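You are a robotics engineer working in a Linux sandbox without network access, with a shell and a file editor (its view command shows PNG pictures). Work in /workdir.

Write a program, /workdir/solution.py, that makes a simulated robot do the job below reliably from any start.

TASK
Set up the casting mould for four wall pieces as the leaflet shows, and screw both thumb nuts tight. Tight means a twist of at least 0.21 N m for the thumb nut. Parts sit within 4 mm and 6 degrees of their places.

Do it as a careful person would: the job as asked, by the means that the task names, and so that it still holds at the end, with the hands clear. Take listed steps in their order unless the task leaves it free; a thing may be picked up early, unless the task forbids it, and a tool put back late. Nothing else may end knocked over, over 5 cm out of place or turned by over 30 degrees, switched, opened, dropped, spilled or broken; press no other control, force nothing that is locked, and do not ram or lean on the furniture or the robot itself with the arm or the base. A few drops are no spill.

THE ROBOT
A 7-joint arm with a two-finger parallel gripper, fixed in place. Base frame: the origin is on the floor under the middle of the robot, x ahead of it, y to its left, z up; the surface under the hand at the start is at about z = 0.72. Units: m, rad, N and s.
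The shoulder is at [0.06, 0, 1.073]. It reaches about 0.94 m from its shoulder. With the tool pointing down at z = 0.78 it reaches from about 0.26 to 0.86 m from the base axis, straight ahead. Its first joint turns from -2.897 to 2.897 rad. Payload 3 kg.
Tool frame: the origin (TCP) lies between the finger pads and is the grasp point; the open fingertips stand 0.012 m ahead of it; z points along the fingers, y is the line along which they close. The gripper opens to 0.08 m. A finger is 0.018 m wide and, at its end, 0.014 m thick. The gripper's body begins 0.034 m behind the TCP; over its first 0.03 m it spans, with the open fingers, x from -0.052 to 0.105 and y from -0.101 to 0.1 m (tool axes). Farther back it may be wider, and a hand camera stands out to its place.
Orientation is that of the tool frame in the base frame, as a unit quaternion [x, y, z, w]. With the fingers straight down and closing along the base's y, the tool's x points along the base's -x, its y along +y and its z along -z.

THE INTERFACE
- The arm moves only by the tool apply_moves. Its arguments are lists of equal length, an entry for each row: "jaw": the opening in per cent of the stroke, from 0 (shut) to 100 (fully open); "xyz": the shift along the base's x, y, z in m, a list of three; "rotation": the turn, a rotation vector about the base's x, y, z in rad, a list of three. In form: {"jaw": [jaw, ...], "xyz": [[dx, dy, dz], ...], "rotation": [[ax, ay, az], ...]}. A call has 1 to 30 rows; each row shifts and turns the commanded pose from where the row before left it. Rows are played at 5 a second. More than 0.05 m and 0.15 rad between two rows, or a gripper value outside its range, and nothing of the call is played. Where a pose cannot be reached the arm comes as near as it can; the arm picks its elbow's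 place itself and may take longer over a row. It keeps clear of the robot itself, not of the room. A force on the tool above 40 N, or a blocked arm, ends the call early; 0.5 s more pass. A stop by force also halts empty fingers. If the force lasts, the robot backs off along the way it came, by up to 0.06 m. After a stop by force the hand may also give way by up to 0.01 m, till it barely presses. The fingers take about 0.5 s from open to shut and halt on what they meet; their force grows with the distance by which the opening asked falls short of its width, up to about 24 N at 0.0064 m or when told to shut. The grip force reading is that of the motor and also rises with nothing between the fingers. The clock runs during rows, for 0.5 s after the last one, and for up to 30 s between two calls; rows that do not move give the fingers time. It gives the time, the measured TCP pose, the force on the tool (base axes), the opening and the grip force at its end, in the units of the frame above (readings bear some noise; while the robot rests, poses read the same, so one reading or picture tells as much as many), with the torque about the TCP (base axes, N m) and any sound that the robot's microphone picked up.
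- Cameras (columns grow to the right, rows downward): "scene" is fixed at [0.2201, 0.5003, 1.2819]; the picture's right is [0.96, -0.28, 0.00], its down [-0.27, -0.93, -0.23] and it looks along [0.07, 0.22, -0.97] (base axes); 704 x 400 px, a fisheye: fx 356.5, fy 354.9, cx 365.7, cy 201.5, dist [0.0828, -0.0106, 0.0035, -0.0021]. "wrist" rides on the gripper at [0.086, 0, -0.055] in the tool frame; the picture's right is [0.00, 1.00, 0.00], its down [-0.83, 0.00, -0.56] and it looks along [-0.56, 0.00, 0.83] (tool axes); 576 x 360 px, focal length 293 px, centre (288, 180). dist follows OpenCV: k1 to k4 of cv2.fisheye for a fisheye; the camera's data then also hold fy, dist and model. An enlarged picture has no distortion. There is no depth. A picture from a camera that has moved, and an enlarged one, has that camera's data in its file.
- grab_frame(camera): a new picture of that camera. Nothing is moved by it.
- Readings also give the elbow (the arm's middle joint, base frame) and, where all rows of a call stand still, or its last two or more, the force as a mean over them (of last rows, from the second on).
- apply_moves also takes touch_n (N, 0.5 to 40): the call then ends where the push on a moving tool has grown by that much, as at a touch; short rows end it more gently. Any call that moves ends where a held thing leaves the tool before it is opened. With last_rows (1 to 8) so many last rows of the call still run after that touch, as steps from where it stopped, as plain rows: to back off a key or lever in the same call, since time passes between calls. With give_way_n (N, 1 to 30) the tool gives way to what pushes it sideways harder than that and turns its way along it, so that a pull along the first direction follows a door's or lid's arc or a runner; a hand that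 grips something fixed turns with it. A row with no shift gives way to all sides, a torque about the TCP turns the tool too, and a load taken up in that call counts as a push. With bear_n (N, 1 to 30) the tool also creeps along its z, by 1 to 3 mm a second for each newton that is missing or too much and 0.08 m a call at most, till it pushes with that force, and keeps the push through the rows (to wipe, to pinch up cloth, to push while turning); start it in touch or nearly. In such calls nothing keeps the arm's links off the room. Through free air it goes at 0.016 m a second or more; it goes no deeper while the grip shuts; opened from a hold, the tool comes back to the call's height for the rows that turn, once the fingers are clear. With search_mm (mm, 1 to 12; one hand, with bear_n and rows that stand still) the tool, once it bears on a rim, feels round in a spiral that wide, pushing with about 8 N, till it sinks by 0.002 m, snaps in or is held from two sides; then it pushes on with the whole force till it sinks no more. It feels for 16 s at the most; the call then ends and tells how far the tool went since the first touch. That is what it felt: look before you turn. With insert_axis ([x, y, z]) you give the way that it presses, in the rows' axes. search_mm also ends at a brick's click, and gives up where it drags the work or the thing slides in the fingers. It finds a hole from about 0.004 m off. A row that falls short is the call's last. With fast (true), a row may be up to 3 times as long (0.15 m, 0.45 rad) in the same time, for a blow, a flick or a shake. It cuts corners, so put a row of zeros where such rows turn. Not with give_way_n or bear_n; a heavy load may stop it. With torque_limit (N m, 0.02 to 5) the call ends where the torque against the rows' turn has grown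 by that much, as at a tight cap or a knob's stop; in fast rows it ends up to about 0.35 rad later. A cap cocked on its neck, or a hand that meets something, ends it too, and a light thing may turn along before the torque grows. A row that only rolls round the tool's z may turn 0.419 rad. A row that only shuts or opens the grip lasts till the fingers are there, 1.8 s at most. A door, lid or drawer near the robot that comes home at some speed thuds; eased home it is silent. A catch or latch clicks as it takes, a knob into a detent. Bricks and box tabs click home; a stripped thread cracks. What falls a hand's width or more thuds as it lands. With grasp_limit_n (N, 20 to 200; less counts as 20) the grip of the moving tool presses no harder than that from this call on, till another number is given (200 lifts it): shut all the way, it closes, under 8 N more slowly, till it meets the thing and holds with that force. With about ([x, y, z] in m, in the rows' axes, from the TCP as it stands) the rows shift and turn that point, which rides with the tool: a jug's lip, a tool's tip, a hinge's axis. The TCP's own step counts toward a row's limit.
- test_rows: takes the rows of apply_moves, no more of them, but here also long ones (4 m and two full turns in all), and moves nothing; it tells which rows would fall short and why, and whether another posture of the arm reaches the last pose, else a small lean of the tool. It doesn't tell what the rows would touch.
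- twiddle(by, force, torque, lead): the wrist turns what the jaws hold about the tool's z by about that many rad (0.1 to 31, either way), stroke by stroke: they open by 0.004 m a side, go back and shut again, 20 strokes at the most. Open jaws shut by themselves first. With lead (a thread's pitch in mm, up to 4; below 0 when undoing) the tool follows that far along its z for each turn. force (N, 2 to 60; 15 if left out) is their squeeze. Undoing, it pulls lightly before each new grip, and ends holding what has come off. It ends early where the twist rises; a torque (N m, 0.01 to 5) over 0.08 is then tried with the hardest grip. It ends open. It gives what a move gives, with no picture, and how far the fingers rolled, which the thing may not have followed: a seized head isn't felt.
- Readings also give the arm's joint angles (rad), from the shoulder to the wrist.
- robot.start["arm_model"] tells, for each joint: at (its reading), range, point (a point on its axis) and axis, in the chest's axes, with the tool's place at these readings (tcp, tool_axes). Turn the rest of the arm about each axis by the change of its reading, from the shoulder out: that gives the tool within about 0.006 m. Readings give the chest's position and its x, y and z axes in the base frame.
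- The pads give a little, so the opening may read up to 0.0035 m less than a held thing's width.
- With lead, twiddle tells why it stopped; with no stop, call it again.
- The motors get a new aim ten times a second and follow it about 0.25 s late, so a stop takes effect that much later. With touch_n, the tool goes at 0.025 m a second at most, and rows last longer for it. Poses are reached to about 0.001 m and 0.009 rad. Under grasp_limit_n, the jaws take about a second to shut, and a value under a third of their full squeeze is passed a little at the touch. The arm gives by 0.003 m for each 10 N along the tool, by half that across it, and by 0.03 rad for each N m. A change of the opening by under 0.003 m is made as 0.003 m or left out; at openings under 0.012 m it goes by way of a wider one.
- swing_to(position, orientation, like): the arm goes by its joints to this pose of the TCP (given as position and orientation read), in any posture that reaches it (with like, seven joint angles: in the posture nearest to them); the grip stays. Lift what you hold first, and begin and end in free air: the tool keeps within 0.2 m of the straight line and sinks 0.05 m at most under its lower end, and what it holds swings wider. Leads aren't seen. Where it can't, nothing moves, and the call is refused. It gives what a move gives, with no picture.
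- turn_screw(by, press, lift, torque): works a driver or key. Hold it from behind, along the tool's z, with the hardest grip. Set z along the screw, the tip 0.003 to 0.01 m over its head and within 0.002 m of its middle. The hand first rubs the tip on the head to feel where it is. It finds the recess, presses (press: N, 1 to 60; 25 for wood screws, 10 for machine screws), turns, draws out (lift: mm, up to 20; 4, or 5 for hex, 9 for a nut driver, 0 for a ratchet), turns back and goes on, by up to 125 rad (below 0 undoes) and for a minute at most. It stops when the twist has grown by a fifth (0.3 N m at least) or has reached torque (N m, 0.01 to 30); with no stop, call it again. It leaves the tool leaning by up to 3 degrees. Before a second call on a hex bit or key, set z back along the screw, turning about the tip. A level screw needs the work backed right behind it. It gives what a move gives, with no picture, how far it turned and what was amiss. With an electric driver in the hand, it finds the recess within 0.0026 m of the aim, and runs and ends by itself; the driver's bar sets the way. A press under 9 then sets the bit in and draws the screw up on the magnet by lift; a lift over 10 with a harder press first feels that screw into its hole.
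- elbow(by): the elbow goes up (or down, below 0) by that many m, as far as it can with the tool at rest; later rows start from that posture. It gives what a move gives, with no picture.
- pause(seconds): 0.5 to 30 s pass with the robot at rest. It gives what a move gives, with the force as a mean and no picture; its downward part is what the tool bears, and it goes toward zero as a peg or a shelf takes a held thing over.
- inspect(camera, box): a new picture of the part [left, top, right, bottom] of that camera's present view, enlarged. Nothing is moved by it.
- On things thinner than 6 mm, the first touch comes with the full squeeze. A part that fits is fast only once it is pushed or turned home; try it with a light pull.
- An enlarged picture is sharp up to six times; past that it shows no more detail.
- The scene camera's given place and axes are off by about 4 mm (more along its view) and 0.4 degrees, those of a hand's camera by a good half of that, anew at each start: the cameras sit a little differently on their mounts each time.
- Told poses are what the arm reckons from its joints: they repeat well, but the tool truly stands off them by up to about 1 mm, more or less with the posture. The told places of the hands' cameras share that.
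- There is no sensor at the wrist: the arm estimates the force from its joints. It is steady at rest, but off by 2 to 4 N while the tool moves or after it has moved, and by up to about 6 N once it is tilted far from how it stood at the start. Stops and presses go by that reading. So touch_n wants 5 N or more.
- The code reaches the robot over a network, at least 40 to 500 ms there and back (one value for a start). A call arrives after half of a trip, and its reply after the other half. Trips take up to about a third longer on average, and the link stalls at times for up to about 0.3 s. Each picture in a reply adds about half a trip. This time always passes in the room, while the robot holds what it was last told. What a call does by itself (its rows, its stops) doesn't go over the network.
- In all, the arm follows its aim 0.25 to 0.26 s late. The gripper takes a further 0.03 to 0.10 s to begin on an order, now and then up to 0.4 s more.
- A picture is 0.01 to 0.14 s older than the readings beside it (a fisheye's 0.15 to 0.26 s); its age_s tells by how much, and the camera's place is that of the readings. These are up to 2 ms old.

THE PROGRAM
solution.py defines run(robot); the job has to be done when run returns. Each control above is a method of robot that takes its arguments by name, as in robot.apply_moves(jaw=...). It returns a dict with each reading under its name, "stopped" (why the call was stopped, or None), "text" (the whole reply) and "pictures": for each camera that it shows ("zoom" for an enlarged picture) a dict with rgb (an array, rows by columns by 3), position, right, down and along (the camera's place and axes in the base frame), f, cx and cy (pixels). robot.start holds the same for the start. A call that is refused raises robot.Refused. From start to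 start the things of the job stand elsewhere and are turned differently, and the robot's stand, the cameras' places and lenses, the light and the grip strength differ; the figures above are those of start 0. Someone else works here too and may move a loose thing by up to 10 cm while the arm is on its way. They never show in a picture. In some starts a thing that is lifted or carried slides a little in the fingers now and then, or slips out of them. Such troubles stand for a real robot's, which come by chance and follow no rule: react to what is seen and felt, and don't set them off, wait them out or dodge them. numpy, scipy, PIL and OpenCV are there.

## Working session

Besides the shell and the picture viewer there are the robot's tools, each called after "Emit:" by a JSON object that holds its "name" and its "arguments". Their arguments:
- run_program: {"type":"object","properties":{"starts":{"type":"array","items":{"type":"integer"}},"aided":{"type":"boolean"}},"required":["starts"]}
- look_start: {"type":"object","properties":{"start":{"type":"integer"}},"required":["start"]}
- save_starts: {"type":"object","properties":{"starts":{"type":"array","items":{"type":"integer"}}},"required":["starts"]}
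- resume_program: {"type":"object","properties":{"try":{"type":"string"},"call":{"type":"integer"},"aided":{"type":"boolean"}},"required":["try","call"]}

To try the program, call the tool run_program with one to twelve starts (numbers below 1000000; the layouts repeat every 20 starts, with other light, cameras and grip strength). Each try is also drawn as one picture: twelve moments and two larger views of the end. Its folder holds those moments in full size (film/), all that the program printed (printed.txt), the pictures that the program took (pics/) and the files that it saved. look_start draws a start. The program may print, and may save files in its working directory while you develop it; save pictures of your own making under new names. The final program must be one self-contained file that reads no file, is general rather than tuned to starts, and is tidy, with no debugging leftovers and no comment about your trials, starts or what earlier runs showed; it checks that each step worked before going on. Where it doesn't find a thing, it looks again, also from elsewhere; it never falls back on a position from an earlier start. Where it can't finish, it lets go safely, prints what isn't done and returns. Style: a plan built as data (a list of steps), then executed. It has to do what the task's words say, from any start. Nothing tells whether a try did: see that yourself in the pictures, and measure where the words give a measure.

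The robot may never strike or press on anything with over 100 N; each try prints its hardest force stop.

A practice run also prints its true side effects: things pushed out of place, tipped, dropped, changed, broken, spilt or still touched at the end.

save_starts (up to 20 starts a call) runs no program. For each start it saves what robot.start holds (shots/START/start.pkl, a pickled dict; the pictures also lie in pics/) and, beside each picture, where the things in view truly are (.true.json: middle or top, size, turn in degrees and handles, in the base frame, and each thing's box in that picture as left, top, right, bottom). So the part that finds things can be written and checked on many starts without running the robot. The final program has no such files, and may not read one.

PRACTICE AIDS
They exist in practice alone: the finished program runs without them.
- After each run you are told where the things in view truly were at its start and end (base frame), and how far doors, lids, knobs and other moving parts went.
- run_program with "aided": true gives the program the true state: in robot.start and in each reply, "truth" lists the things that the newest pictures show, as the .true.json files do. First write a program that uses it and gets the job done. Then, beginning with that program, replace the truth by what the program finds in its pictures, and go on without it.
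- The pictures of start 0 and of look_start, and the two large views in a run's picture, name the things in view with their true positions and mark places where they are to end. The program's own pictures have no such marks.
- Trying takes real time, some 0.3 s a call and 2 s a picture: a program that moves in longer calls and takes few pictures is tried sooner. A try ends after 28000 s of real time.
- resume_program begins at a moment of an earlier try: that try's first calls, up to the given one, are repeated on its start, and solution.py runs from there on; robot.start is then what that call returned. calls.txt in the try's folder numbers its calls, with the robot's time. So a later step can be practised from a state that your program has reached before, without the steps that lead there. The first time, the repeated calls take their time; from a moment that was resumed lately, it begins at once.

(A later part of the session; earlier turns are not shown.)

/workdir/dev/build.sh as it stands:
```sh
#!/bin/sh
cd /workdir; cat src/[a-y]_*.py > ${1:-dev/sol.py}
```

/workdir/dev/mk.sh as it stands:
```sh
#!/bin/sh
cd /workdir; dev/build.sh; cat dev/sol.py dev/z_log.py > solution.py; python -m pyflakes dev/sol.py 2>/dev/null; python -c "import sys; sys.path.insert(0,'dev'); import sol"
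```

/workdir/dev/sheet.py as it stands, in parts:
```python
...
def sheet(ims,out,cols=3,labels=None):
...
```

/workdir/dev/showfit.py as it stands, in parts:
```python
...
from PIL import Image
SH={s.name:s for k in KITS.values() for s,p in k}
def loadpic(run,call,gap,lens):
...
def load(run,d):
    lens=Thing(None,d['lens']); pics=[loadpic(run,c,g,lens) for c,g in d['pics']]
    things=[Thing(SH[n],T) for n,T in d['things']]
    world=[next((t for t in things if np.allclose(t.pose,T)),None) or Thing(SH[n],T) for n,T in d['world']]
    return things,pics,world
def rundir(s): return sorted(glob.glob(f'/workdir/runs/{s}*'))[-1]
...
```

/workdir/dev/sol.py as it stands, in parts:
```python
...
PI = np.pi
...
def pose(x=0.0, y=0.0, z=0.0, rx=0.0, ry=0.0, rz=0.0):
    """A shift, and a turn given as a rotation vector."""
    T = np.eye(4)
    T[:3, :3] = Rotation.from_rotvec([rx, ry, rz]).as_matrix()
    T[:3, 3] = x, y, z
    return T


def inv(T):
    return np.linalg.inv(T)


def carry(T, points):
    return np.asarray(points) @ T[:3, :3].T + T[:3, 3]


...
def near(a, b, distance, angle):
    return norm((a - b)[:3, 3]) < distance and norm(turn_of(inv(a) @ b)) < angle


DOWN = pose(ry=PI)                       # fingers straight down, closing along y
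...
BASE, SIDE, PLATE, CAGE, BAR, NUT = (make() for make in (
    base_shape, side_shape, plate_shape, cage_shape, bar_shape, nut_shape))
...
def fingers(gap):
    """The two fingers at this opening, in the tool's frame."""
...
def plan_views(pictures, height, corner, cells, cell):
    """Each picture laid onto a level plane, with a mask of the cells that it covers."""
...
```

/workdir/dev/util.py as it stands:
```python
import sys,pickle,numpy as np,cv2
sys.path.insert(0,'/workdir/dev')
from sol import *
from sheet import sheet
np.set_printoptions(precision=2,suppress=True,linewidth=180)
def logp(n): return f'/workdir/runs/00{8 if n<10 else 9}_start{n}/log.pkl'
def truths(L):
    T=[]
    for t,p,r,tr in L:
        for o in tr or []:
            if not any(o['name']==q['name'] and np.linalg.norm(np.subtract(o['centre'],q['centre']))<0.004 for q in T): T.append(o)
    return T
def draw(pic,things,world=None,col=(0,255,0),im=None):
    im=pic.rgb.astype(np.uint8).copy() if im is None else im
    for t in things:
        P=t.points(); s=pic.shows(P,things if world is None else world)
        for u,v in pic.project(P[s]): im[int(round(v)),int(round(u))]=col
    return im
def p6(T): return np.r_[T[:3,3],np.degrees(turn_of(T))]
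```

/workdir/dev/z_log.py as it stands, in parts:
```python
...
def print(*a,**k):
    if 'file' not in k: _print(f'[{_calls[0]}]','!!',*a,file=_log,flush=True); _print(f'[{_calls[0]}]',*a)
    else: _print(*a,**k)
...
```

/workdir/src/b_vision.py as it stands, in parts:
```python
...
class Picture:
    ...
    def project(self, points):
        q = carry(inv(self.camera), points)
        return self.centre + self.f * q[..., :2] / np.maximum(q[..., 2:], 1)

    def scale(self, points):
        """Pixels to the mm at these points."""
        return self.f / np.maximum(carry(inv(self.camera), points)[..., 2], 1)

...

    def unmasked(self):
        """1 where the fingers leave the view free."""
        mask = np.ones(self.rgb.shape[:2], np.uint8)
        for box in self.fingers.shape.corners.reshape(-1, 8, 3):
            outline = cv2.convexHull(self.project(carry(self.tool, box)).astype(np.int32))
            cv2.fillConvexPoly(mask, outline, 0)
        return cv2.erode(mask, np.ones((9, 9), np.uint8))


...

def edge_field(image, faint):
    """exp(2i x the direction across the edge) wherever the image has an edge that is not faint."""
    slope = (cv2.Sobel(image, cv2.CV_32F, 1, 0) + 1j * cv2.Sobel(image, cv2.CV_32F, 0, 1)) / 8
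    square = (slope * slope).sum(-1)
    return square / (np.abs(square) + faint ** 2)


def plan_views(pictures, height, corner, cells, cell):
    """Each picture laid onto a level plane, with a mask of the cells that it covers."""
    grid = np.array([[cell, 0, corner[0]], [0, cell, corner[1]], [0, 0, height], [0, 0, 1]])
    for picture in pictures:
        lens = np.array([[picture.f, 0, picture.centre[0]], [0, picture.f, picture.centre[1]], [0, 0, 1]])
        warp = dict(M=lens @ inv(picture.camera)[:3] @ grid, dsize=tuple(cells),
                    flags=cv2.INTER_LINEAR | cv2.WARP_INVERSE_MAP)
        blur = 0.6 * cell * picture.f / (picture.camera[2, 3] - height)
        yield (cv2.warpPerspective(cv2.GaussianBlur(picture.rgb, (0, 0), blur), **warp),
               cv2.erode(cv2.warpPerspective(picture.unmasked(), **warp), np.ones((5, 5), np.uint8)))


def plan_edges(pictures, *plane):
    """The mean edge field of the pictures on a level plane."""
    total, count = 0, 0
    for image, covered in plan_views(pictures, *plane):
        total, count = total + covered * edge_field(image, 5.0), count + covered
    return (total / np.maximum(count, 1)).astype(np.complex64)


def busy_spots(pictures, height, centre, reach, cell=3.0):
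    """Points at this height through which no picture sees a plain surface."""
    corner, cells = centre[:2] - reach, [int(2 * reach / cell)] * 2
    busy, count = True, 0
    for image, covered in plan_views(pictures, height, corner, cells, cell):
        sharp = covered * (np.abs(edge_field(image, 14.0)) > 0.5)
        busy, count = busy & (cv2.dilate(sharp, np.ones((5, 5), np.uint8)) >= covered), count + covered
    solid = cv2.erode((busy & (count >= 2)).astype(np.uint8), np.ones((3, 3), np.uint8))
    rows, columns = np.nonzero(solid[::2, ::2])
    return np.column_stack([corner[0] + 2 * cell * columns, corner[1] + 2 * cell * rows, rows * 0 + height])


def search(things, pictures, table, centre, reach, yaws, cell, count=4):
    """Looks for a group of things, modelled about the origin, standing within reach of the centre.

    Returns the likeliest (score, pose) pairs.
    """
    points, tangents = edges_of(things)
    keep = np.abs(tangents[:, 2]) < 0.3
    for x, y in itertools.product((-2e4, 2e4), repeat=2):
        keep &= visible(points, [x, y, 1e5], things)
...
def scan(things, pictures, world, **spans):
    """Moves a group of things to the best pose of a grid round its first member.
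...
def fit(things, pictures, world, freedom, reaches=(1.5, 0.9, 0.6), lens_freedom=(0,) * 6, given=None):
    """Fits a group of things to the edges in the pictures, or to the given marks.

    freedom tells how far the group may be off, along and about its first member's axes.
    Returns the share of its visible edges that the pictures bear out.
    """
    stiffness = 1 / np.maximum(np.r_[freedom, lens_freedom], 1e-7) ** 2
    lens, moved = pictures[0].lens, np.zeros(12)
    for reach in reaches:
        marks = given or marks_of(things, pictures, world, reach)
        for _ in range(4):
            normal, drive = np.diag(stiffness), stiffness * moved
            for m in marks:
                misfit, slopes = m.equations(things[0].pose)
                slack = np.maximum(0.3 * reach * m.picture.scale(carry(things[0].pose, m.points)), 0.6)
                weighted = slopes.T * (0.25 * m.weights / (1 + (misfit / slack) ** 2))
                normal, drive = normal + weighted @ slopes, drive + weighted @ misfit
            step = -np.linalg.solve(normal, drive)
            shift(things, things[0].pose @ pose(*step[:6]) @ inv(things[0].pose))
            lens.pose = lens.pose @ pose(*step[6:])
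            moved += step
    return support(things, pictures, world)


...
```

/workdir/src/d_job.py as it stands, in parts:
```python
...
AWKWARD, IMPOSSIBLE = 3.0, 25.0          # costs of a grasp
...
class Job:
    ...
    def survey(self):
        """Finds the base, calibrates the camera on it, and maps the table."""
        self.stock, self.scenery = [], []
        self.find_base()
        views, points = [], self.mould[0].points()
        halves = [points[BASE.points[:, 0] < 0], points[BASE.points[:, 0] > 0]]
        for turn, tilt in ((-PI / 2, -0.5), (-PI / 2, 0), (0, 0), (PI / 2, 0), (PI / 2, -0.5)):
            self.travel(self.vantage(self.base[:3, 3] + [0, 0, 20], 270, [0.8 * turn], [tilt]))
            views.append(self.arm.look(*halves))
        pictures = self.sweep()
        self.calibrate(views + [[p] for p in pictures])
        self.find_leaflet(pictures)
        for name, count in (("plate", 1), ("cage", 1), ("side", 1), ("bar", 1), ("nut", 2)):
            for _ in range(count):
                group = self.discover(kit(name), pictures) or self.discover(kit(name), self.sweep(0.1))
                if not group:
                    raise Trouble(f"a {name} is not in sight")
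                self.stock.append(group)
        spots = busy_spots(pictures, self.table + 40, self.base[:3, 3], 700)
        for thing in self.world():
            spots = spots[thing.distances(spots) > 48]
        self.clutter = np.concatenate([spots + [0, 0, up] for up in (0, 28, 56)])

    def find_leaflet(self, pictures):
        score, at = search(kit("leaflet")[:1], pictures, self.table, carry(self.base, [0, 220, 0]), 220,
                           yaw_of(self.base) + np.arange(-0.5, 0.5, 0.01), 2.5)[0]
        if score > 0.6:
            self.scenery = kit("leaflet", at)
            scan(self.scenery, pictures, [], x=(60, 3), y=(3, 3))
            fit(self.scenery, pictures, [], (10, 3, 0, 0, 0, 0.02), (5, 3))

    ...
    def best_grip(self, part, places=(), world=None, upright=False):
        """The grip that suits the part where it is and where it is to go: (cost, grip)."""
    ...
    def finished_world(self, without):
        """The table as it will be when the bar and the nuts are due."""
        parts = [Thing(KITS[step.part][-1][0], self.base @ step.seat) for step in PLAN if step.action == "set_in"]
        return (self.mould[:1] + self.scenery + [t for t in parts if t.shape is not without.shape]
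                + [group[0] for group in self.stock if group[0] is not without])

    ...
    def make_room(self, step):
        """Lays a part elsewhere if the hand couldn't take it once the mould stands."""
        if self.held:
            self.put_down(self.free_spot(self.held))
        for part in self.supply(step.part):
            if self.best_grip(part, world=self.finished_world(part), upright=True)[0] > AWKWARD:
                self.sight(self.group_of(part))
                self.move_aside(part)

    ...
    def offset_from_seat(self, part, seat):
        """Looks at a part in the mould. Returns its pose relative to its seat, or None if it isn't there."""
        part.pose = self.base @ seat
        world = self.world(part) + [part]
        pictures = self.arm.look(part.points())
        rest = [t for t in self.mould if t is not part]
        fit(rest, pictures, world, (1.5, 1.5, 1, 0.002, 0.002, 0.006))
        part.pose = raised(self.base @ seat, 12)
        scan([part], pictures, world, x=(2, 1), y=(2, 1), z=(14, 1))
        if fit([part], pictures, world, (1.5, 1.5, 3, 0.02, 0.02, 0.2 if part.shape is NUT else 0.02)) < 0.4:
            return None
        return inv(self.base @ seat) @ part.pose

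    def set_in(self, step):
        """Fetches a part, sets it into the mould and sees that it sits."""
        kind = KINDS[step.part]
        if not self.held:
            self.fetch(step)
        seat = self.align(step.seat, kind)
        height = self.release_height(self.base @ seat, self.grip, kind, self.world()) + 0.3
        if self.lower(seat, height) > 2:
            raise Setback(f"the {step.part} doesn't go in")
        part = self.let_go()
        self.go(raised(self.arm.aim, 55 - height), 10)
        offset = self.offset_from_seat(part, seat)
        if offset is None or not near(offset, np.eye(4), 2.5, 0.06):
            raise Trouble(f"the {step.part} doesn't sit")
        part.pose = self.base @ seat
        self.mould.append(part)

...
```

View /tmp/s.png

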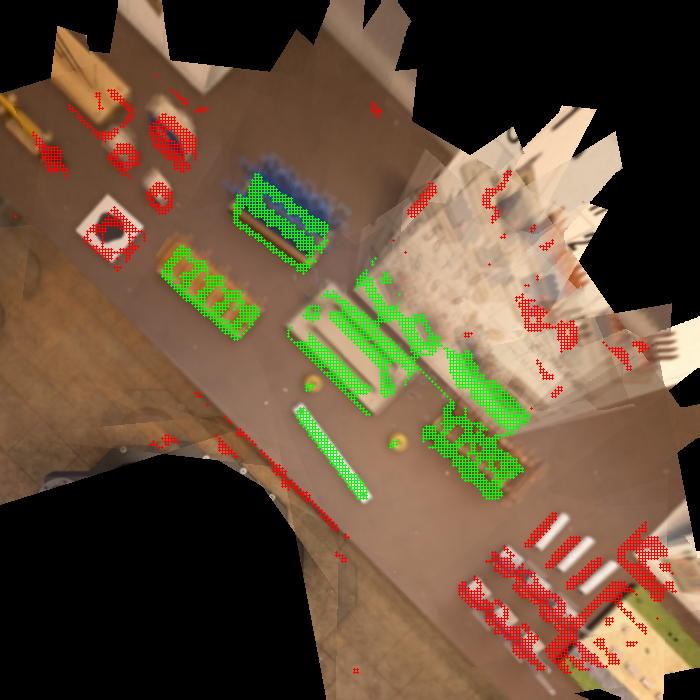

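```bash
cd /workdir/dev && ls ../runs/011_start8 && cat > t_rel.py <<'E'
from showfit import *
import time
def relief(pictures, table, centre, reach, cell=3.0):
    corner, cells = centre[:2] - reach, [int(2 * reach / cell)] * 2
    heights, scores = np.arange(0, 131, 10), []
    for height in heights:
        total, power, count = 0, 0, 0
        for image, covered in plan_views(pictures, table + height, corner, cells, cell):
            grey = np.log(image.mean(-1) + 20)
            slope = covered * (cv2.Sobel(grey, cv2.CV_32F, 1, 0) + 1j * cv2.Sobel(grey, cv2.CV_32F, 0, 1)) / 8
            slope /= np.abs(slope) + 0.03
            total, power, count = total + slope, power + np.abs(slope) ** 2, count + covered
        pairs = np.maximum(count.astype(np.float32) - 1, 0)
        scores.append(cv2.GaussianBlur(np.abs(total) ** 2 - power, (0, 0), 2) / (cv2.GaussianBlur(pairs * (power + 0.08 * count), (0, 0), 2) + 0.1))
    scores=np.array(scores)
    best=scores.argmax(0); top=scores.max(0)
    tall=(top>0.4)&(top>scores[:3].max(0)+0.2)
    tall=cv2.erode(tall.astype(np.uint8),np.ones((2,2),np.uint8))
    rows, columns = np.nonzero(tall)
    return np.column_stack([corner[0] + cell * columns, corner[1] + cell * rows, table+heights[best[rows,columns]]])
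ims=[]
for name in sys.argv[1:]:
    run=rundir(name)
    if name.startswith('011'):
        L=pickle.load(open(run+'/log.pkl','rb')); print(type(L),len(L)); print(L.keys() if isinstance(L,dict) else [type(x) for x in L[:3]]); break
    D=pickle.load(open(run+'/fits.pkl','rb'))
    d=[d for d in D if d['who']=='discover'][0]
    things,pics,world=load(run,d)
    base=world[0].pose
    t=time.time(); spots=relief(pics,720,base[:3,3],700); print(time.time()-t,len(spots))
    im=np.zeros((700,700,3),np.float32);n=np.zeros((700,700,1))
    corner=base[:2,3]-700
    for image,c in plan_views(pics,725,corner,[700,700],2.0): im+=image*c[...,None]; n+=c[...,None]
    im=(im/np.maximum(n,1)).astype(np.uint8)
    for p in spots:
        h=p[2]-720; cv2.circle(im,tuple(((p[:2]-corner)/2).astype(int)),1,(0,255,0) if h<45 else (0,200,255) if h<75 else (255,0,0) if h<105 else (255,0,255),-1)
    ims.append(im[::-1].copy())
sheet(ims,'/tmp/s.png',min(2,len(ims)),sys.argv[1:])
E
python t_rel.py 012; cat z_survey.py | tail -15
```

```text
calls.txt
film
film.png
log.pkl
pics
printed.txt
solution.py
1.7369651794433594 8999
        print([(round(float(s),2),np.round(P[:2,3])) for s,P in F[:2]])
        if F[0][0]>0.6: break
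    if F[0][0]<0.55: print('no base'); return
    c=F[0][1][:3,3]; b0=bearing(c); base=Thing(BASE,F[0][1]@pose(z=20))
    a=yaw_of(F[0][1])+PI/2; a=b0+wrap(a-b0,PI)
    for dy,tilt,h,back in((0,0,130,10),(-PI/2,0,150,30),(PI/2,0,150,30),(0,-0.5,150,10)):
        T=tool_pose((0,0,0),a+dy,tilt); cam=T@MOUNT
        T[:3,3]=c+[0,0,20+20]-cam[:3,2]*270-cam[:3,3]
        s=arm.move(T); print('cal',s,np.round((arm.pose-T)[:3,3],1),round(stretch(T)),np.round(T[:3,3]-c))
        P=base.points(); x=BASE.points[:,0]
        for p in arm.look(P[x<0],P[x>0]): log.append(('cal',p))
    arm.move(raised(arm.pose,1100-arm.pose[2,3]))
    for i,d in enumerate(np.linspace(-0.95,0.95,10)):
        log.append(('survey',view(b0+d,(330,510)[i%2],(0.4,0.2)[i%2])))
    pickle.dump([(t,dict(rgb=p.rgb.astype(np.uint8),f=p.f,cx=p.centre[0]+.5,cy=p.centre[1]+.5,position=p.told[:3,3]/1000,right=p.told[:3,0],down=p.told[:3,1],along=p.told[:3,2])) for t,p in log],open('log.pkl','wb'))
```

View /tmp/s.png

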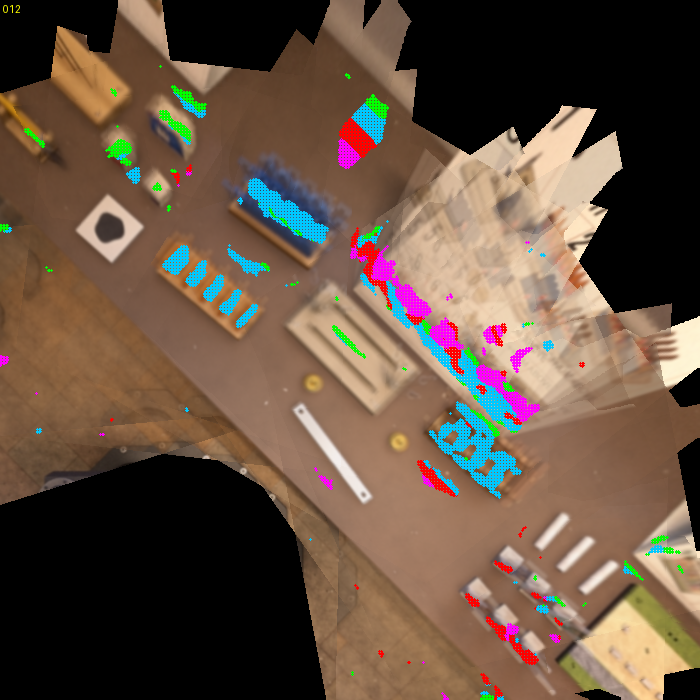

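```bash
cd /workdir && python - <<'E'
s=open('src/b_vision.py').read()
s=s.replace('''    def unmasked(self):
        """1 where the fingers leave the view free."""
        mask = np.ones(self.rgb.shape[:2], np.uint8)
        for box in self.fingers.shape.corners.reshape(-1, 8, 3):
            outline = cv2.convexHull(self.project(carry(self.tool, box)).astype(np.int32))
            cv2.fillConvexPoly(mask, outline, 0)
        return cv2.erode(mask, np.ones((9, 9), np.uint8))
''','''    def unmasked(self, things=()):
        """1 where the fingers and these things leave the view free."""
        mask = np.ones(self.rgb.shape[:2], np.uint8)
        for thing in (self.fingers, *things):
            for box in carry(thing.pose, thing.shape.corners).reshape(-1, 8, 3):
                if (self.scale(box) < self.f).any():
                    cv2.fillConvexPoly(mask, cv2.convexHull(self.project(box).astype(np.int32)), 0)
        return cv2.erode(mask, np.ones((9, 9), np.uint8))
''')
a=s.index('def busy_spots'); b=s.index('def search')
s=s[:a]+'''def tall_spots(pictures, known, table, centre, reach, cell=3.0):
    """Points well over the table at which the pictures agree on an edge that belongs to no known thing."""
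    corner, cells = centre[:2] - reach, [int(2 * reach / cell)] * 2
    masks = [picture.unmasked(known) for picture in pictures]
    heights, scores = table + np.arange(0, 131, 10), []
    for height in heights:
        total, power, count = 0, 0, np.float32(0)
        for image, covered in plan_views(pictures, masks, height, corner, cells, cell):
            slope = covered * slopes(np.log(image.mean(-1) + 20))
            slope /= np.abs(slope) + 0.03
            total, power, count = total + slope, power + np.abs(slope) ** 2, count + covered
        agreed, possible = np.abs(total) ** 2 - power, np.maximum(count - 1, 0) * (power + 0.08 * count)
        scores.append(cv2.GaussianBlur(agreed, (0, 0), 2) / (cv2.GaussianBlur(possible, (0, 0), 2) + 0.1))
    tall = np.max(scores, 0) > np.maximum(np.max(scores[:3], 0) + 0.2, 0.45)
    rows, columns = 2 * np.array(np.nonzero(cv2.erode(tall.astype(np.uint8), np.ones((3, 3)))[::2, ::2]))
    return np.column_stack([corner[0] + cell * columns, corner[1] + cell * rows,
                            heights[np.argmax(scores, 0)[rows, columns]]])


'''+s[b:]
s=s.replace('''def edge_field(image, faint):
    """exp(2i x the direction across the edge) wherever the image has an edge that is not faint."""
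    slope = (cv2.Sobel(image, cv2.CV_32F, 1, 0) + 1j * cv2.Sobel(image, cv2.CV_32F, 0, 1)) / 8
    square = (slope * slope).sum(-1)
''','''def slopes(image):
    return (cv2.Sobel(image, cv2.CV_32F, 1, 0) + 1j * cv2.Sobel(image, cv2.CV_32F, 0, 1)) / 8


def edge_field(image, faint):
    """exp(2i x the direction across the edge) wherever the image has an edge that is not faint."""
    square = (slopes(image) ** 2).sum(-1)
''')
s=s.replace('''def plan_views(pictures, height, corner, cells, cell):''','''def plan_views(pictures, masks, height, corner, cells, cell):''')
s=s.replace('''    for picture in pictures:
        lens = np.array''','''    for picture, mask in zip(pictures, masks):
        lens = np.array''')
s=s.replace("cv2.warpPerspective(picture.unmasked(), **warp)","cv2.warpPerspective(mask, **warp)")
s=s.replace("for image, covered in plan_views(pictures, *plane):","for image, covered in plan_views(pictures, [p.unmasked() for p in pictures], *plane):")
s=s.replace("misfit, slopes = m.equations","misfit, rates = m.equations").replace("weighted = slopes.T","weighted = rates.T").replace("weighted @ slopes","weighted @ rates")
open('src/b_vision.py','w').write(s)
E
cd dev; ./build.sh; cat > t_rel.py <<'E'
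from showfit import *
import time
ims=[]
for name in sys.argv[1:]:
    run=rundir(name)
    D=pickle.load(open(run+'/fits.pkl','rb'))
    d=[d for d in D if d['who']=='discover'][0]
    things,pics,world=load(run,d)
    last=[e for e in D if e['who']=='discover' and e['call']==d['call']][-1]
    world=load(run,last)[2]
    base=world[0].pose
    t=time.time(); spots=tall_spots(pics,world,720,base[:3,3],700); print(time.time()-t,len(spots))
    im=np.zeros((700,700,3),np.float32);n=np.zeros((700,700,1))
    corner=base[:2,3]-700
    for image,c in plan_views(pics,[p.unmasked() for p in pics],725,corner,[700,700],2.0): im+=image*c[...,None]; n+=c[...,None]
    im=(im/np.maximum(n,1)).astype(np.uint8)
    for p in spots:
        h=p[2]-720; cv2.circle(im,tuple(((p[:2]-corner)/2).astype(int)),1,(0,255,0) if h<45 else (0,200,255) if h<75 else (255,0,0) if h<105 else (255,0,255),-1)
    ims.append(im[::-1].copy())
sheet(ims,'/tmp/s.png',min(2,len(ims)),sys.argv[1:])
E
sed -i "s/SH={s.name:s for k in KITS.values() for s,p in k}/SH={s.name:s for k in KITS.values() for s,p in k}; SH['leaflet']=KITS['leaflet'][1][0]/" showfit.py; python t_rel.py 012
```

```text
1.9805443286895752 369
```

View /tmp/s.png

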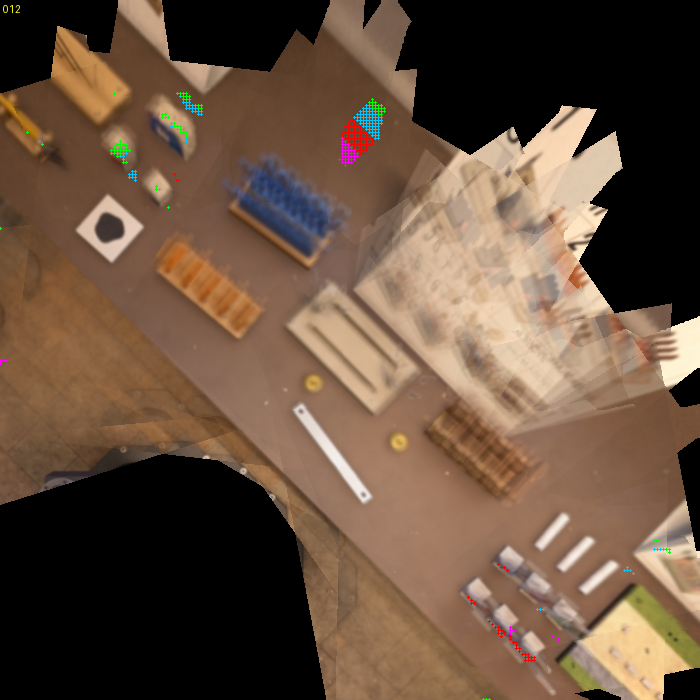

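```bash
cd /workdir && python - <<'E'
s=open('src/d_job.py').read()
a=s.index("        spots = busy_spots("); b=s.index("    def find_leaflet")
s=s[:a]+'''        spots = tall_spots(pictures, self.world(), self.table, self.base[:3, 3], 700)
        self.clutter = np.concatenate([spots + [0, 0, up] for up in (5, -25, -55)])

'''+s[b:]
s=s.replace('''            if self.best_grip(part, world=self.finished_world(part), upright=True)[0] > AWKWARD:
''','''            later = self.best_grip(part, world=self.finished_world(part), upright=True)[0]
            if later > self.best_grip(part)[0] + AWKWARD:
''')
s=s.replace('''        scan([part], pictures, world, x=(2, 1), y=(2, 1), z=(14, 1))
        if fit([part], pictures, world, (1.5, 1.5, 3, 0.02, 0.02, 0.2 if part.shape is NUT else 0.02)) < 0.4:
''','''        scan([part], pictures, world, y=(1, 1), z=(14, 1), rz=(0.24 * (part.shape is NUT), 0.08))
        if fit([part], pictures, world, (0.1, 0.5, 3, 0.01, 0.02, 0.2 if part.shape is NUT else 0.02)) < 0.4:
''')
s=s.replace("not near(offset, np.eye(4), 2.5, 0.06)","not near(offset, np.eye(4), 3, 0.06)")
open('src/d_job.py','w').write(s)
s=open('src/b_vision.py').read()
s=s.replace("np.max(scores[:3], 0) + 0.2, 0.45)","np.max(scores[:3], 0) + 0.2, 0.38)")
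open('src/b_vision.py','w').write(s)
E
dev/mk.sh
```

```text
(no output)
```

Emit:
{"name": "run_program", "arguments": {"starts": [0,1]}}

```text
start 0: the program ran to its end; ended at 953 s after 416 calls; force stops 0; side effects: none; picture: runs/013_start0/film.png
truly, at the start (base frame, m): mould side middle [0.256, 0.699, 0.756], turned -37.0 degrees; mould side middle [0.285, 0.738, 0.756], turned 143.0 degrees; mould plate middle [0.063, 0.638, 0.75], turned -40.0 degrees; mould plate middle [0.096, 0.609, 0.75], turned -40.0 degrees; mould plate middle [0.13, 0.581, 0.75], turned -40.0 degrees; mould plate middle [0.164, 0.553, 0.75], turned -40.0 degrees; mould plate middle [0.197, 0.524, 0.75], turned -40.0 degrees; wire cage middle [0.598, 0.309, 0.758], turned -42.0 degrees; wire cage middle [0.633, 0.277, 0.758], turned -42.0 degrees; wire cage middle [0.669, 0.245, 0.758], turned -42.0 degrees; wire cage middle [0.705, 0.212, 0.758], turned -42.0 degrees; clamp bar middle [0.374, 0.259, 0.726], turned -53.0 degrees; thumb nut middle [0.503, 0.281, 0.728], turned 119.0 degrees; thumb nut middle [0.333, 0.398, 0.728], turned 161.0 degrees; plate holder middle [0.13, 0.581, 0.727], turned -40.0 degrees; wash tile middle [-0.071, 0.707, 0.724], turned -42.0 degrees
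truly, at the end (base frame, m): mould side middle [0.432, 0.489, 0.759], turned 135.0 degrees; mould side middle [0.388, 0.445, 0.759], turned -45.0 degrees; mould plate middle [0.461, 0.416, 0.765], turned -45.0 degrees; mould plate middle [0.359, 0.518, 0.765], turned 135.0 degrees; mould plate middle [0.436, 0.442, 0.765], turned -45.0 degrees; mould plate middle [0.384, 0.493, 0.765], turned -45.0 degrees; mould plate middle [0.41, 0.467, 0.765], turned -45.0 degrees; wire cage middle [0.423, 0.454, 0.774], turned -45.0 degrees; wire cage middle [0.398, 0.48, 0.774], turned -45.0 degrees; wire cage middle [0.372, 0.506, 0.774], turned -45.0 degrees; wire cage middle [0.448, 0.429, 0.774], turned -45.0 degrees; clamp bar middle [0.41, 0.467, 0.81], turned -45.0 degrees; thumb nut middle [0.484, 0.393, 0.824], turned 133.0 degrees; thumb nut middle [0.337, 0.54, 0.824], turned 144.0 degrees; leaflet middle [0.632, 0.507, 0.853], turned -45.0 degrees; side holder middle [0.271, 0.718, 0.727], turned -36.0 degrees
[416] The mould is set up and both thumb nuts are tight.

start 1: the program ran to its end; ended at 889 s after 382 calls; force stops 5, the hardest at 91 N; side effects: mould bar is still touched; picture: runs/013_start1/film.png
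truly, at the start (base frame, m): mould side middle [0.281, 0.67, 0.756], turned -35.0 degrees; mould side middle [0.308, 0.71, 0.756], turned 145.0 degrees; mould plate middle [0.155, 0.641, 0.75], turned -41.0 degrees; mould plate middle [0.188, 0.612, 0.75], turned -41.0 degrees; mould plate middle [0.221, 0.583, 0.75], turned -41.0 degrees; mould plate middle [0.254, 0.554, 0.75], turned -41.0 degrees; mould plate middle [0.287, 0.524, 0.75], turned -41.0 degrees; wire cage middle [0.692, 0.439, 0.758], turned -73.0 degrees; wire cage middle [0.706, 0.393, 0.758], turned -73.0 degrees; wire cage middle [0.72, 0.347, 0.758], turned -73.0 degrees; wire cage middle [0.734, 0.301, 0.758], turned -73.0 degrees; clamp bar middle [0.166, 0.486, 0.726], turned -62.0 degrees; thumb nut middle [0.456, 0.272, 0.728], turned 93.0 degrees; thumb nut middle [0.85, 0.27, 0.728], turned -25.0 degrees; wash tile middle [0.0, 0.707, 0.724], turned -42.0 degrees; plate holder middle [0.221, 0.583, 0.727], turned -41.0 degrees
truly, at the end (base frame, m): mould side middle [0.459, 0.444, 0.759], turned -45.0 degrees; mould side middle [0.503, 0.489, 0.759], turned 135.0 degrees; mould plate middle [0.532, 0.415, 0.765], turned -45.0 degrees; mould plate middle [0.43, 0.518, 0.765], turned -45.0 degrees; mould plate middle [0.507, 0.441, 0.765], turned -45.0 degrees; mould plate middle [0.456, 0.492, 0.765], turned 135.0 degrees; mould plate middle [0.481, 0.467, 0.765], turned -45.0 degrees; wire cage middle [0.52, 0.429, 0.774], turned -45.0 degrees; wire cage middle [0.494, 0.454, 0.774], turned -45.0 degrees; wire cage middle [0.469, 0.48, 0.774], turned -45.0 degrees; wire cage middle [0.443, 0.505, 0.774], turned -45.0 degrees; clamp bar middle [0.481, 0.466, 0.81], turned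 -45.0 degrees; thumb nut middle [0.407, 0.54, 0.824], turned 132.0 degrees; thumb nut middle [0.579, 0.335, 0.728], turned -119.0 degrees; cage holder middle [0.713, 0.37, 0.746], turned -73.0 degrees; blue wall segment middle [0.794, 0.044, 0.766], turned -41.0 degrees
[367] screw the right thumb nut tight: the nut is not where it was
[370] screw the right thumb nut tight: a move was stopped: stopped in row 23: the force on the tool passed its limit at 91 N (the readings are from after the stop); the commanded pose is now the measured one
[373] screw the right thumb nut tight: a move was stopped: stopped in row 22: the force on the tool passed its limit at 40 N (the readings are from after the stop); the commanded pose is now the measured one
[376] screw the right thumb nut tight: a move was stopped: stopped in row 22: the force on the tool passed its limit at 40 N (the readings are from after the stop); the commanded pose is now the measured one
[379] screw the right thumb nut tight: a move was stopped: stopped in row 19: the force on the tool passed its limit at 56 N (the readings are from after the stop); the commanded pose is now the measured one
[382] screw the right thumb nut tight: a move was stopped: stopped in row 22: the force on the tool passed its limit at 53 N (the readings are from after the stop); the commanded pose is now the measured one
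[382] Stopped, as 6 goes have failed. Not done: screw the right thumb nut tight; take the hand away.
```

```bash
cd /workdir; grep -v "fit discover" runs/013_start1/log.txt | awk '/right thumb nut tight$/{f=1} f' | cut -c1-230 | head -60; tail -1 runs/013_start0/log.txt
```

```text
[321] STEP screw the right thumb nut tight
[321]   best_grip nut 0.00 0.0 0.0 -1.5 / 0.0 -0.0 60.0 (0.2s)
[322]     apply_moves 19  t745.2 [0.4512, 0.2687, 0.9505] F [1.3, 1.6, -0.5] T [-0.14, 0.21, 0.15] gap 0.0797 0.0 
[324]     apply_moves 12  t748.8 [0.4236, 0.2779, 1.0678] F [0.2, 1.7, -1.3] T [-0.16, -0.08, -0.01] gap 0.0797 0.1 
[326]     apply_moves 18  t753.7 [0.4507, 0.239, 1.0678] F [2.4, 0.4, -0.5] T [-0.23, 0.29, -0.1] gap 0.0797 0.1 
[328]     apply_moves 18  t758.6 [0.4614, -0.0461, 1.16] F [0.8, 1.2, -0.4] T [-0.27, 0.05, 0.06] gap 0.0797 0.0 
[330]     apply_moves 10  t761.8 [0.626, 0.0551, 1.146] F [0.8, 1.3, -0.3] T [-0.07, -0.13, 0.02] gap 0.0797 0.0 
[332]     apply_moves 10  t765.1 [0.4447, 0.1226, 1.1594] F [1.5, 1.6, 0.1] T [-0.12, -0.06, -0.06] gap 0.0797 0.0 
[334]     apply_moves 10  t768.3 [0.5529, 0.2819, 1.1463] F [1.5, -0.1, -1.4] T [-0.11, 0.05, -0.15] gap 0.0797 0.1 
[336]     apply_moves 10  t771.6 [0.3607, 0.2686, 1.1593] F [0.0, 1.4, -0.3] T [-0.23, -0.12, -0.01] gap 0.0797 0.1 
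[338]     apply_moves 10  t774.8 [0.3949, 0.4588, 1.1457] F [0.4, -0.1, -0.4] T [-0.01, -0.05, -0.03] gap 0.0797 0.1 
[340]     apply_moves 10  t778.1 [0.2244, 0.3689, 1.1591] F [0.9, 0.9, 0.4] T [-0.23, 0.04, -0.02] gap 0.0797 0.0 
[342]     apply_moves 10  t781.3 [0.177, 0.5554, 1.1464] F [1.4, 1.3, 0.6] T [-0.14, 0.08, -0.04] gap 0.0797 0.1 
[344]     apply_moves 10  t784.5 [0.0588, 0.4033, 1.16] F [2.0, 0.7, -0.2] T [-0.08, 0.12, 0.0] gap 0.0797 0.0 
[346]     apply_moves 10  t787.8 [-0.0608, 0.5548, 1.1461] F [2.0, 0.1, 0.4] T [-0.12, 0.07, -0.09] gap 0.0797 0.0 
[347]   best_grip nut 53.24 0.0 -0.0 3.0 / 0.0 -0.0 120.0 (0.0s)
[347]   best_grip nut 2.59 0.0 -0.0 1.5 / -35.8 0.0 176.4 (0.1s)
[347]   best_grip nut 0.26 0.0 0.0 -1.5 / 0.0 -0.0 60.0 (0.2s)
[347]   free_spot 260.0 -20.0 -4.0 / 0.0 -0.0 -0.0 (0.2s)
[347]   best_grip nut 4.54 0.0 -0.0 1.5 / -35.8 0.0 176.4 (0.4s)
[348]     apply_moves 30  t796.7 [0.8516, 0.2699, 0.8544] F [0.5, 1.0, 2.9] T [-0.17, 0.06, 0.03] gap 0.0427 0.0 
[349]     apply_moves 4  t798.3 [0.8518, 0.2701, 0.7664] F [2.6, 0.9, 0.3] T [-0.19, 0.15, 0.0] gap 0.0427 0.0 
[351]   fit pinpoint nut 1 0.79 at 850.8 269.9 736.8 / 0.0 0.0 -9.3 d 0.6 0.3 0.8 / 0.0 0.0 -6.8
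[351]   fit pinpoint nut 1 0.79 at 850.7 269.9 736.8 / 0.2 0.1 -9.4 d -0.0 -0.0 -0.0 / 0.2 0.1 -0.1
[352]     apply_moves 3  t800.6 [0.8512, 0.2705, 0.761] F [1.8, 1.7, 1.9] T [-0.13, 0.08, -0.15] gap 0.0427 0.1 
[353]     apply_moves 2  t801.8 [0.8504, 0.2697, 0.7599] F [1.3, 1.8, 4.3] T [-0.15, 0.13, -0.08] gap 0.0427 0.1 
[353]   settle -0.4 0.2 0.2 / 0.0 -0.1 -0.2 (0.0s)
[354]     apply_moves 7 {'touch_n': 10} t804.0 [0.8503, 0.2699, 0.7379] F [2.5, 0.9, 2.4] T [-0.25, 0.27, -0.05] gap 0.0427 0.0 
[355]     apply_moves 3  t805.6 [0.8505, 0.2698, 0.7384] F [1.9, 0.5, 2.9] T [-0.18, 0.25, 0.04] gap 0.0293 28.1 
[356]     apply_moves 7  t807.8 [0.85, 0.27, 0.8031] F [0.9, -0.6, 1.1] T [-0.06, 0.2, 0.01] gap 0.0293 28.4 
[358]   fit feel nut 1 0.83 at 848.4 270.1 797.7 / 0.5 5.5 -9.4 d -0.4 0.1 -0.8 / -0.0 0.9 -0.0
[358]   feel nut 0.83 grip 1.7 -0.2 5.6 / 43.9 -0.0 -174.4 (0.0s)
[359]     apply_moves 27  t815.3 [0.6513, 0.2668, 0.7554] F [1.3, 0.7, 0.4] T [-0.06, 0.02, -0.07] gap 0.0293 27.7 
[360]     apply_moves 7 {'touch_n': 10} t817.3 [0.6518, 0.2677, 0.7476] F [1.9, -0.8, 0.5] T [-0.06, 0.14, -0.12] gap 0.0293 28.0 stopped in row 6: the force on the tool changed by as much as was asked; the commanded pose now lies
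[361]     apply_moves 3  t818.7 [0.6513, 0.2673, 0.7481] F [1.4, 1.1, 0.4] T [-0.2, -0.03, 0.01] gap 0.0372 0.0 
[362]     apply_moves 5  t820.5 [0.6515, 0.2669, 0.7877] F [0.0, -1.5, 0.0] T [0.02, -0.16, 0.07] gap 0.0372 0.1 
[363]     apply_moves 18  t824.9 [0.6473, 0.2662, 0.9498] F [0.3, 2.7, -1.4] T [-0.21, -0.01, 0.06] gap 0.0797 0.1 
[364]   best_grip nut 0.28 0.0 0.0 -1.5 / 0.0 -0.0 0.0 (0.1s)
[365]     apply_moves 13  t829.2 [0.6512, 0.2657, 0.7619] F [2.1, 0.2, 1.3] T [-0.12, 0.12, -0.14] gap 0.0427 0.1 
[367]   fit pinpoint nut 1 0.03 at 656.4 268.6 735.5 / 0.1 0.3 15.9 d 0.6 0.1 0.0 / 0.0 -0.0 -0.2
[367]   fit pinpoint nut 1 0.03 at 656.6 268.7 735.6 / 0.1 0.3 15.9 d 0.2 -0.0 0.1 / 0.0 -0.0 -0.0
[367] !! screw the right thumb nut tight: the nut is not where it was
[367]   best_grip nut 0.33 0.0 0.0 -1.5 / 0.0 -0.0 0.0 (0.1s)
[368]     apply_moves 13  t833.7 [0.6517, 0.2657, 0.95] F [2.6, 1.8, -1.7] T [-0.22, 0.33, -0.11] gap 0.0797 0.0 
[369]   best_grip nut 5.54 0.0 0.0 -1.5 / 0.0 -0.0 90.0 (0.1s)
[369]   best_grip nut 4.35 -0.0 -0.0 1.5 / 9.9 -17.1 59.4 (0.5s)
[369]   best_grip nut 5.54 0.0 0.0 -1.5 / 0.0 -0.0 90.0 (0.2s)
[370]     apply_moves 23  t840.7 [0.5798, 0.3353, 0.7709] F [1.7, 1.5, 3.6] T [-0.01, 0.13, 0.05] gap 0.0427 0.3 stops so far: 1, the hardest at 91 N | stopped in row 23: the force on the tool passed its limit at 91 N (the reading
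[370] !! screw the right thumb nut tight: a move was stopped: stopped in row 23: the force on the tool passed its limit at 91 N (the readings are from after the stop); the commanded pose is now the measured one
[370]   best_grip nut 5.54 0.0 0.0 -1.5 / 0.0 -0.0 90.0 (0.2s)
[371]     apply_moves 22  t846.2 [0.5736, 0.331, 0.9503] F [0.3, 0.9, -0.8] T [-0.15, -0.12, -0.02] gap 0.0797 0.0 stops so far: 1, the hardest at 91 N
[372]   best_grip nut 5.74 -0.0 -0.0 3.0 / 0.0 -0.0 90.0 (0.1s)
[372]   best_grip nut 2.94 -0.0 -0.0 1.5 / 9.9 -17.1 59.4 (0.5s)
[372]   best_grip nut 5.74 -0.0 -0.0 3.0 / 0.0 -0.0 90.0 (0.2s)
[373]     apply_moves 22  t853.1 [0.5799, 0.3335, 0.7708] F [2.1, 2.4, 1.5] T [-0.14, 0.17, -0.01] gap 0.0427 0.0 stops so far: 2, the hardest at 91 N | stopped in row 22: the force on the tool passed its limit at 40 N (the readin
[373] !! screw the right thumb nut tight: a move was stopped: stopped in row 22: the force on the tool passed its limit at 40 N (the readings are from after the stop); the commanded pose is now the measured one
[373]   best_grip nut 5.74 -0.0 -0.0 3.0 / 0.0 -0.0 90.0 (0.2s)
[374]     apply_moves 22  t858.5 [0.5757, 0.331, 0.9501] F [0.7, -0.3, -0.4] T [0.05, -0.06, -0.07] gap 0.0797 0.1 stops so far: 2, the hardest at 91 N
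[375]   best_grip nut 5.72 -0.0 -0.0 3.0 / 0.0 -0.0 90.0 (0.1s)
[375]   best_grip nut 3.60 -0.0 -0.0 1.5 / 9.9 -17.1 59.4 (0.5s)
[416] real 762.5969381332397 cpu 86.260916381
```

View /workdir/runs/013_start1/film.png

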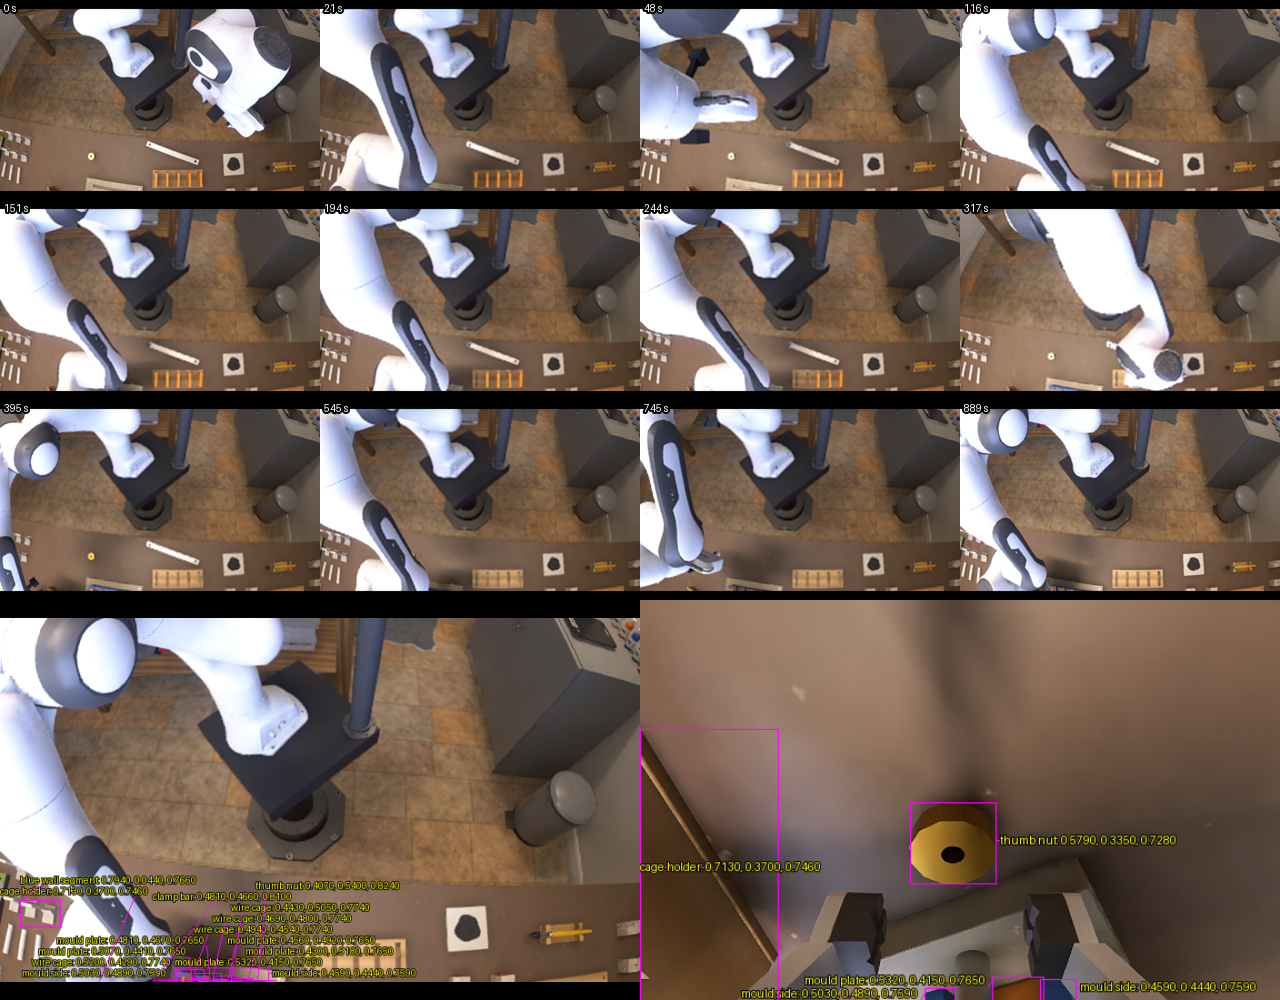

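```bash
cd /workdir/dev && ls ../runs/013_start1/film; python - <<'E'
from showfit import *
run=rundir('013_start1')
for f in sorted(glob.glob(run+'/film/*.json'))[-3:]: print(f,open(f).read()[:300])
D=pickle.load(open(run+'/fits.pkl','rb'))
d=[d for d in D if d['who']=='discover' and d['call']==369 and d['score']>0.5][0]
print(d['score'],p6(d['things'][0][1]))
base=d['world'][0][1]
tool=d['things'][0][1]@pose(rz=PI/2)@DOWN; tool[:3,3]=[579.8,335.3,770.9]
for n,T in d['world']:
    if n=='bar': print(carry(inv(tool)@T,BAR.corners))
print([ (round(d['score'],2),p6(d['things'][0][1])[:2]) for d in D if d['who']=='discover' and d['things'][0][0]=='nut' and d['call']<60])
im=Image.open(run+'/film/00_0s.png'); a=np.array(im.convert('RGB'))[20:320,380:680]
b=np.array(Image.open(glob.glob(run+'/film/10_*')[0]).convert('RGB'))[100:400,0:300]
sheet([cv2.resize(x,None,fx=2,fy=2,interpolation=cv2.INTER_CUBIC) for x in(a,b)],'/tmp/s.png',2,['a','b'])
E
```

```text
00_0s.png
01_21s.png
02_48s.png
03_116s.png
04_151s.png
05_194s.png
06_244s.png
07_317s.png
08_395s.png
09_545s.png
10_745s.png
11_889s.png
0.8409090909090909 [579.04 334.47 735.56   0.09   0.29  15.15]
[[ -54.87   -7.53  -32.74]
 [ -54.86   -7.42  -44.74]
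 [ -43.87   11.53  -32.56]
 [ -43.86   11.63  -44.56]
 [-259.25  110.47  -31.86]
 [-259.24  110.58  -43.86]
 [-248.25  129.52  -31.68]
 [-248.24  129.63  -43.68]]
[(np.float64(0.83), array([455.91, 271.12])), (np.float64(0.77), array([851.49, 269.64])), (np.float64(0.83), array([455.91, 271.12])), (np.float64(0.77), array([851.49, 269.64]))]
```

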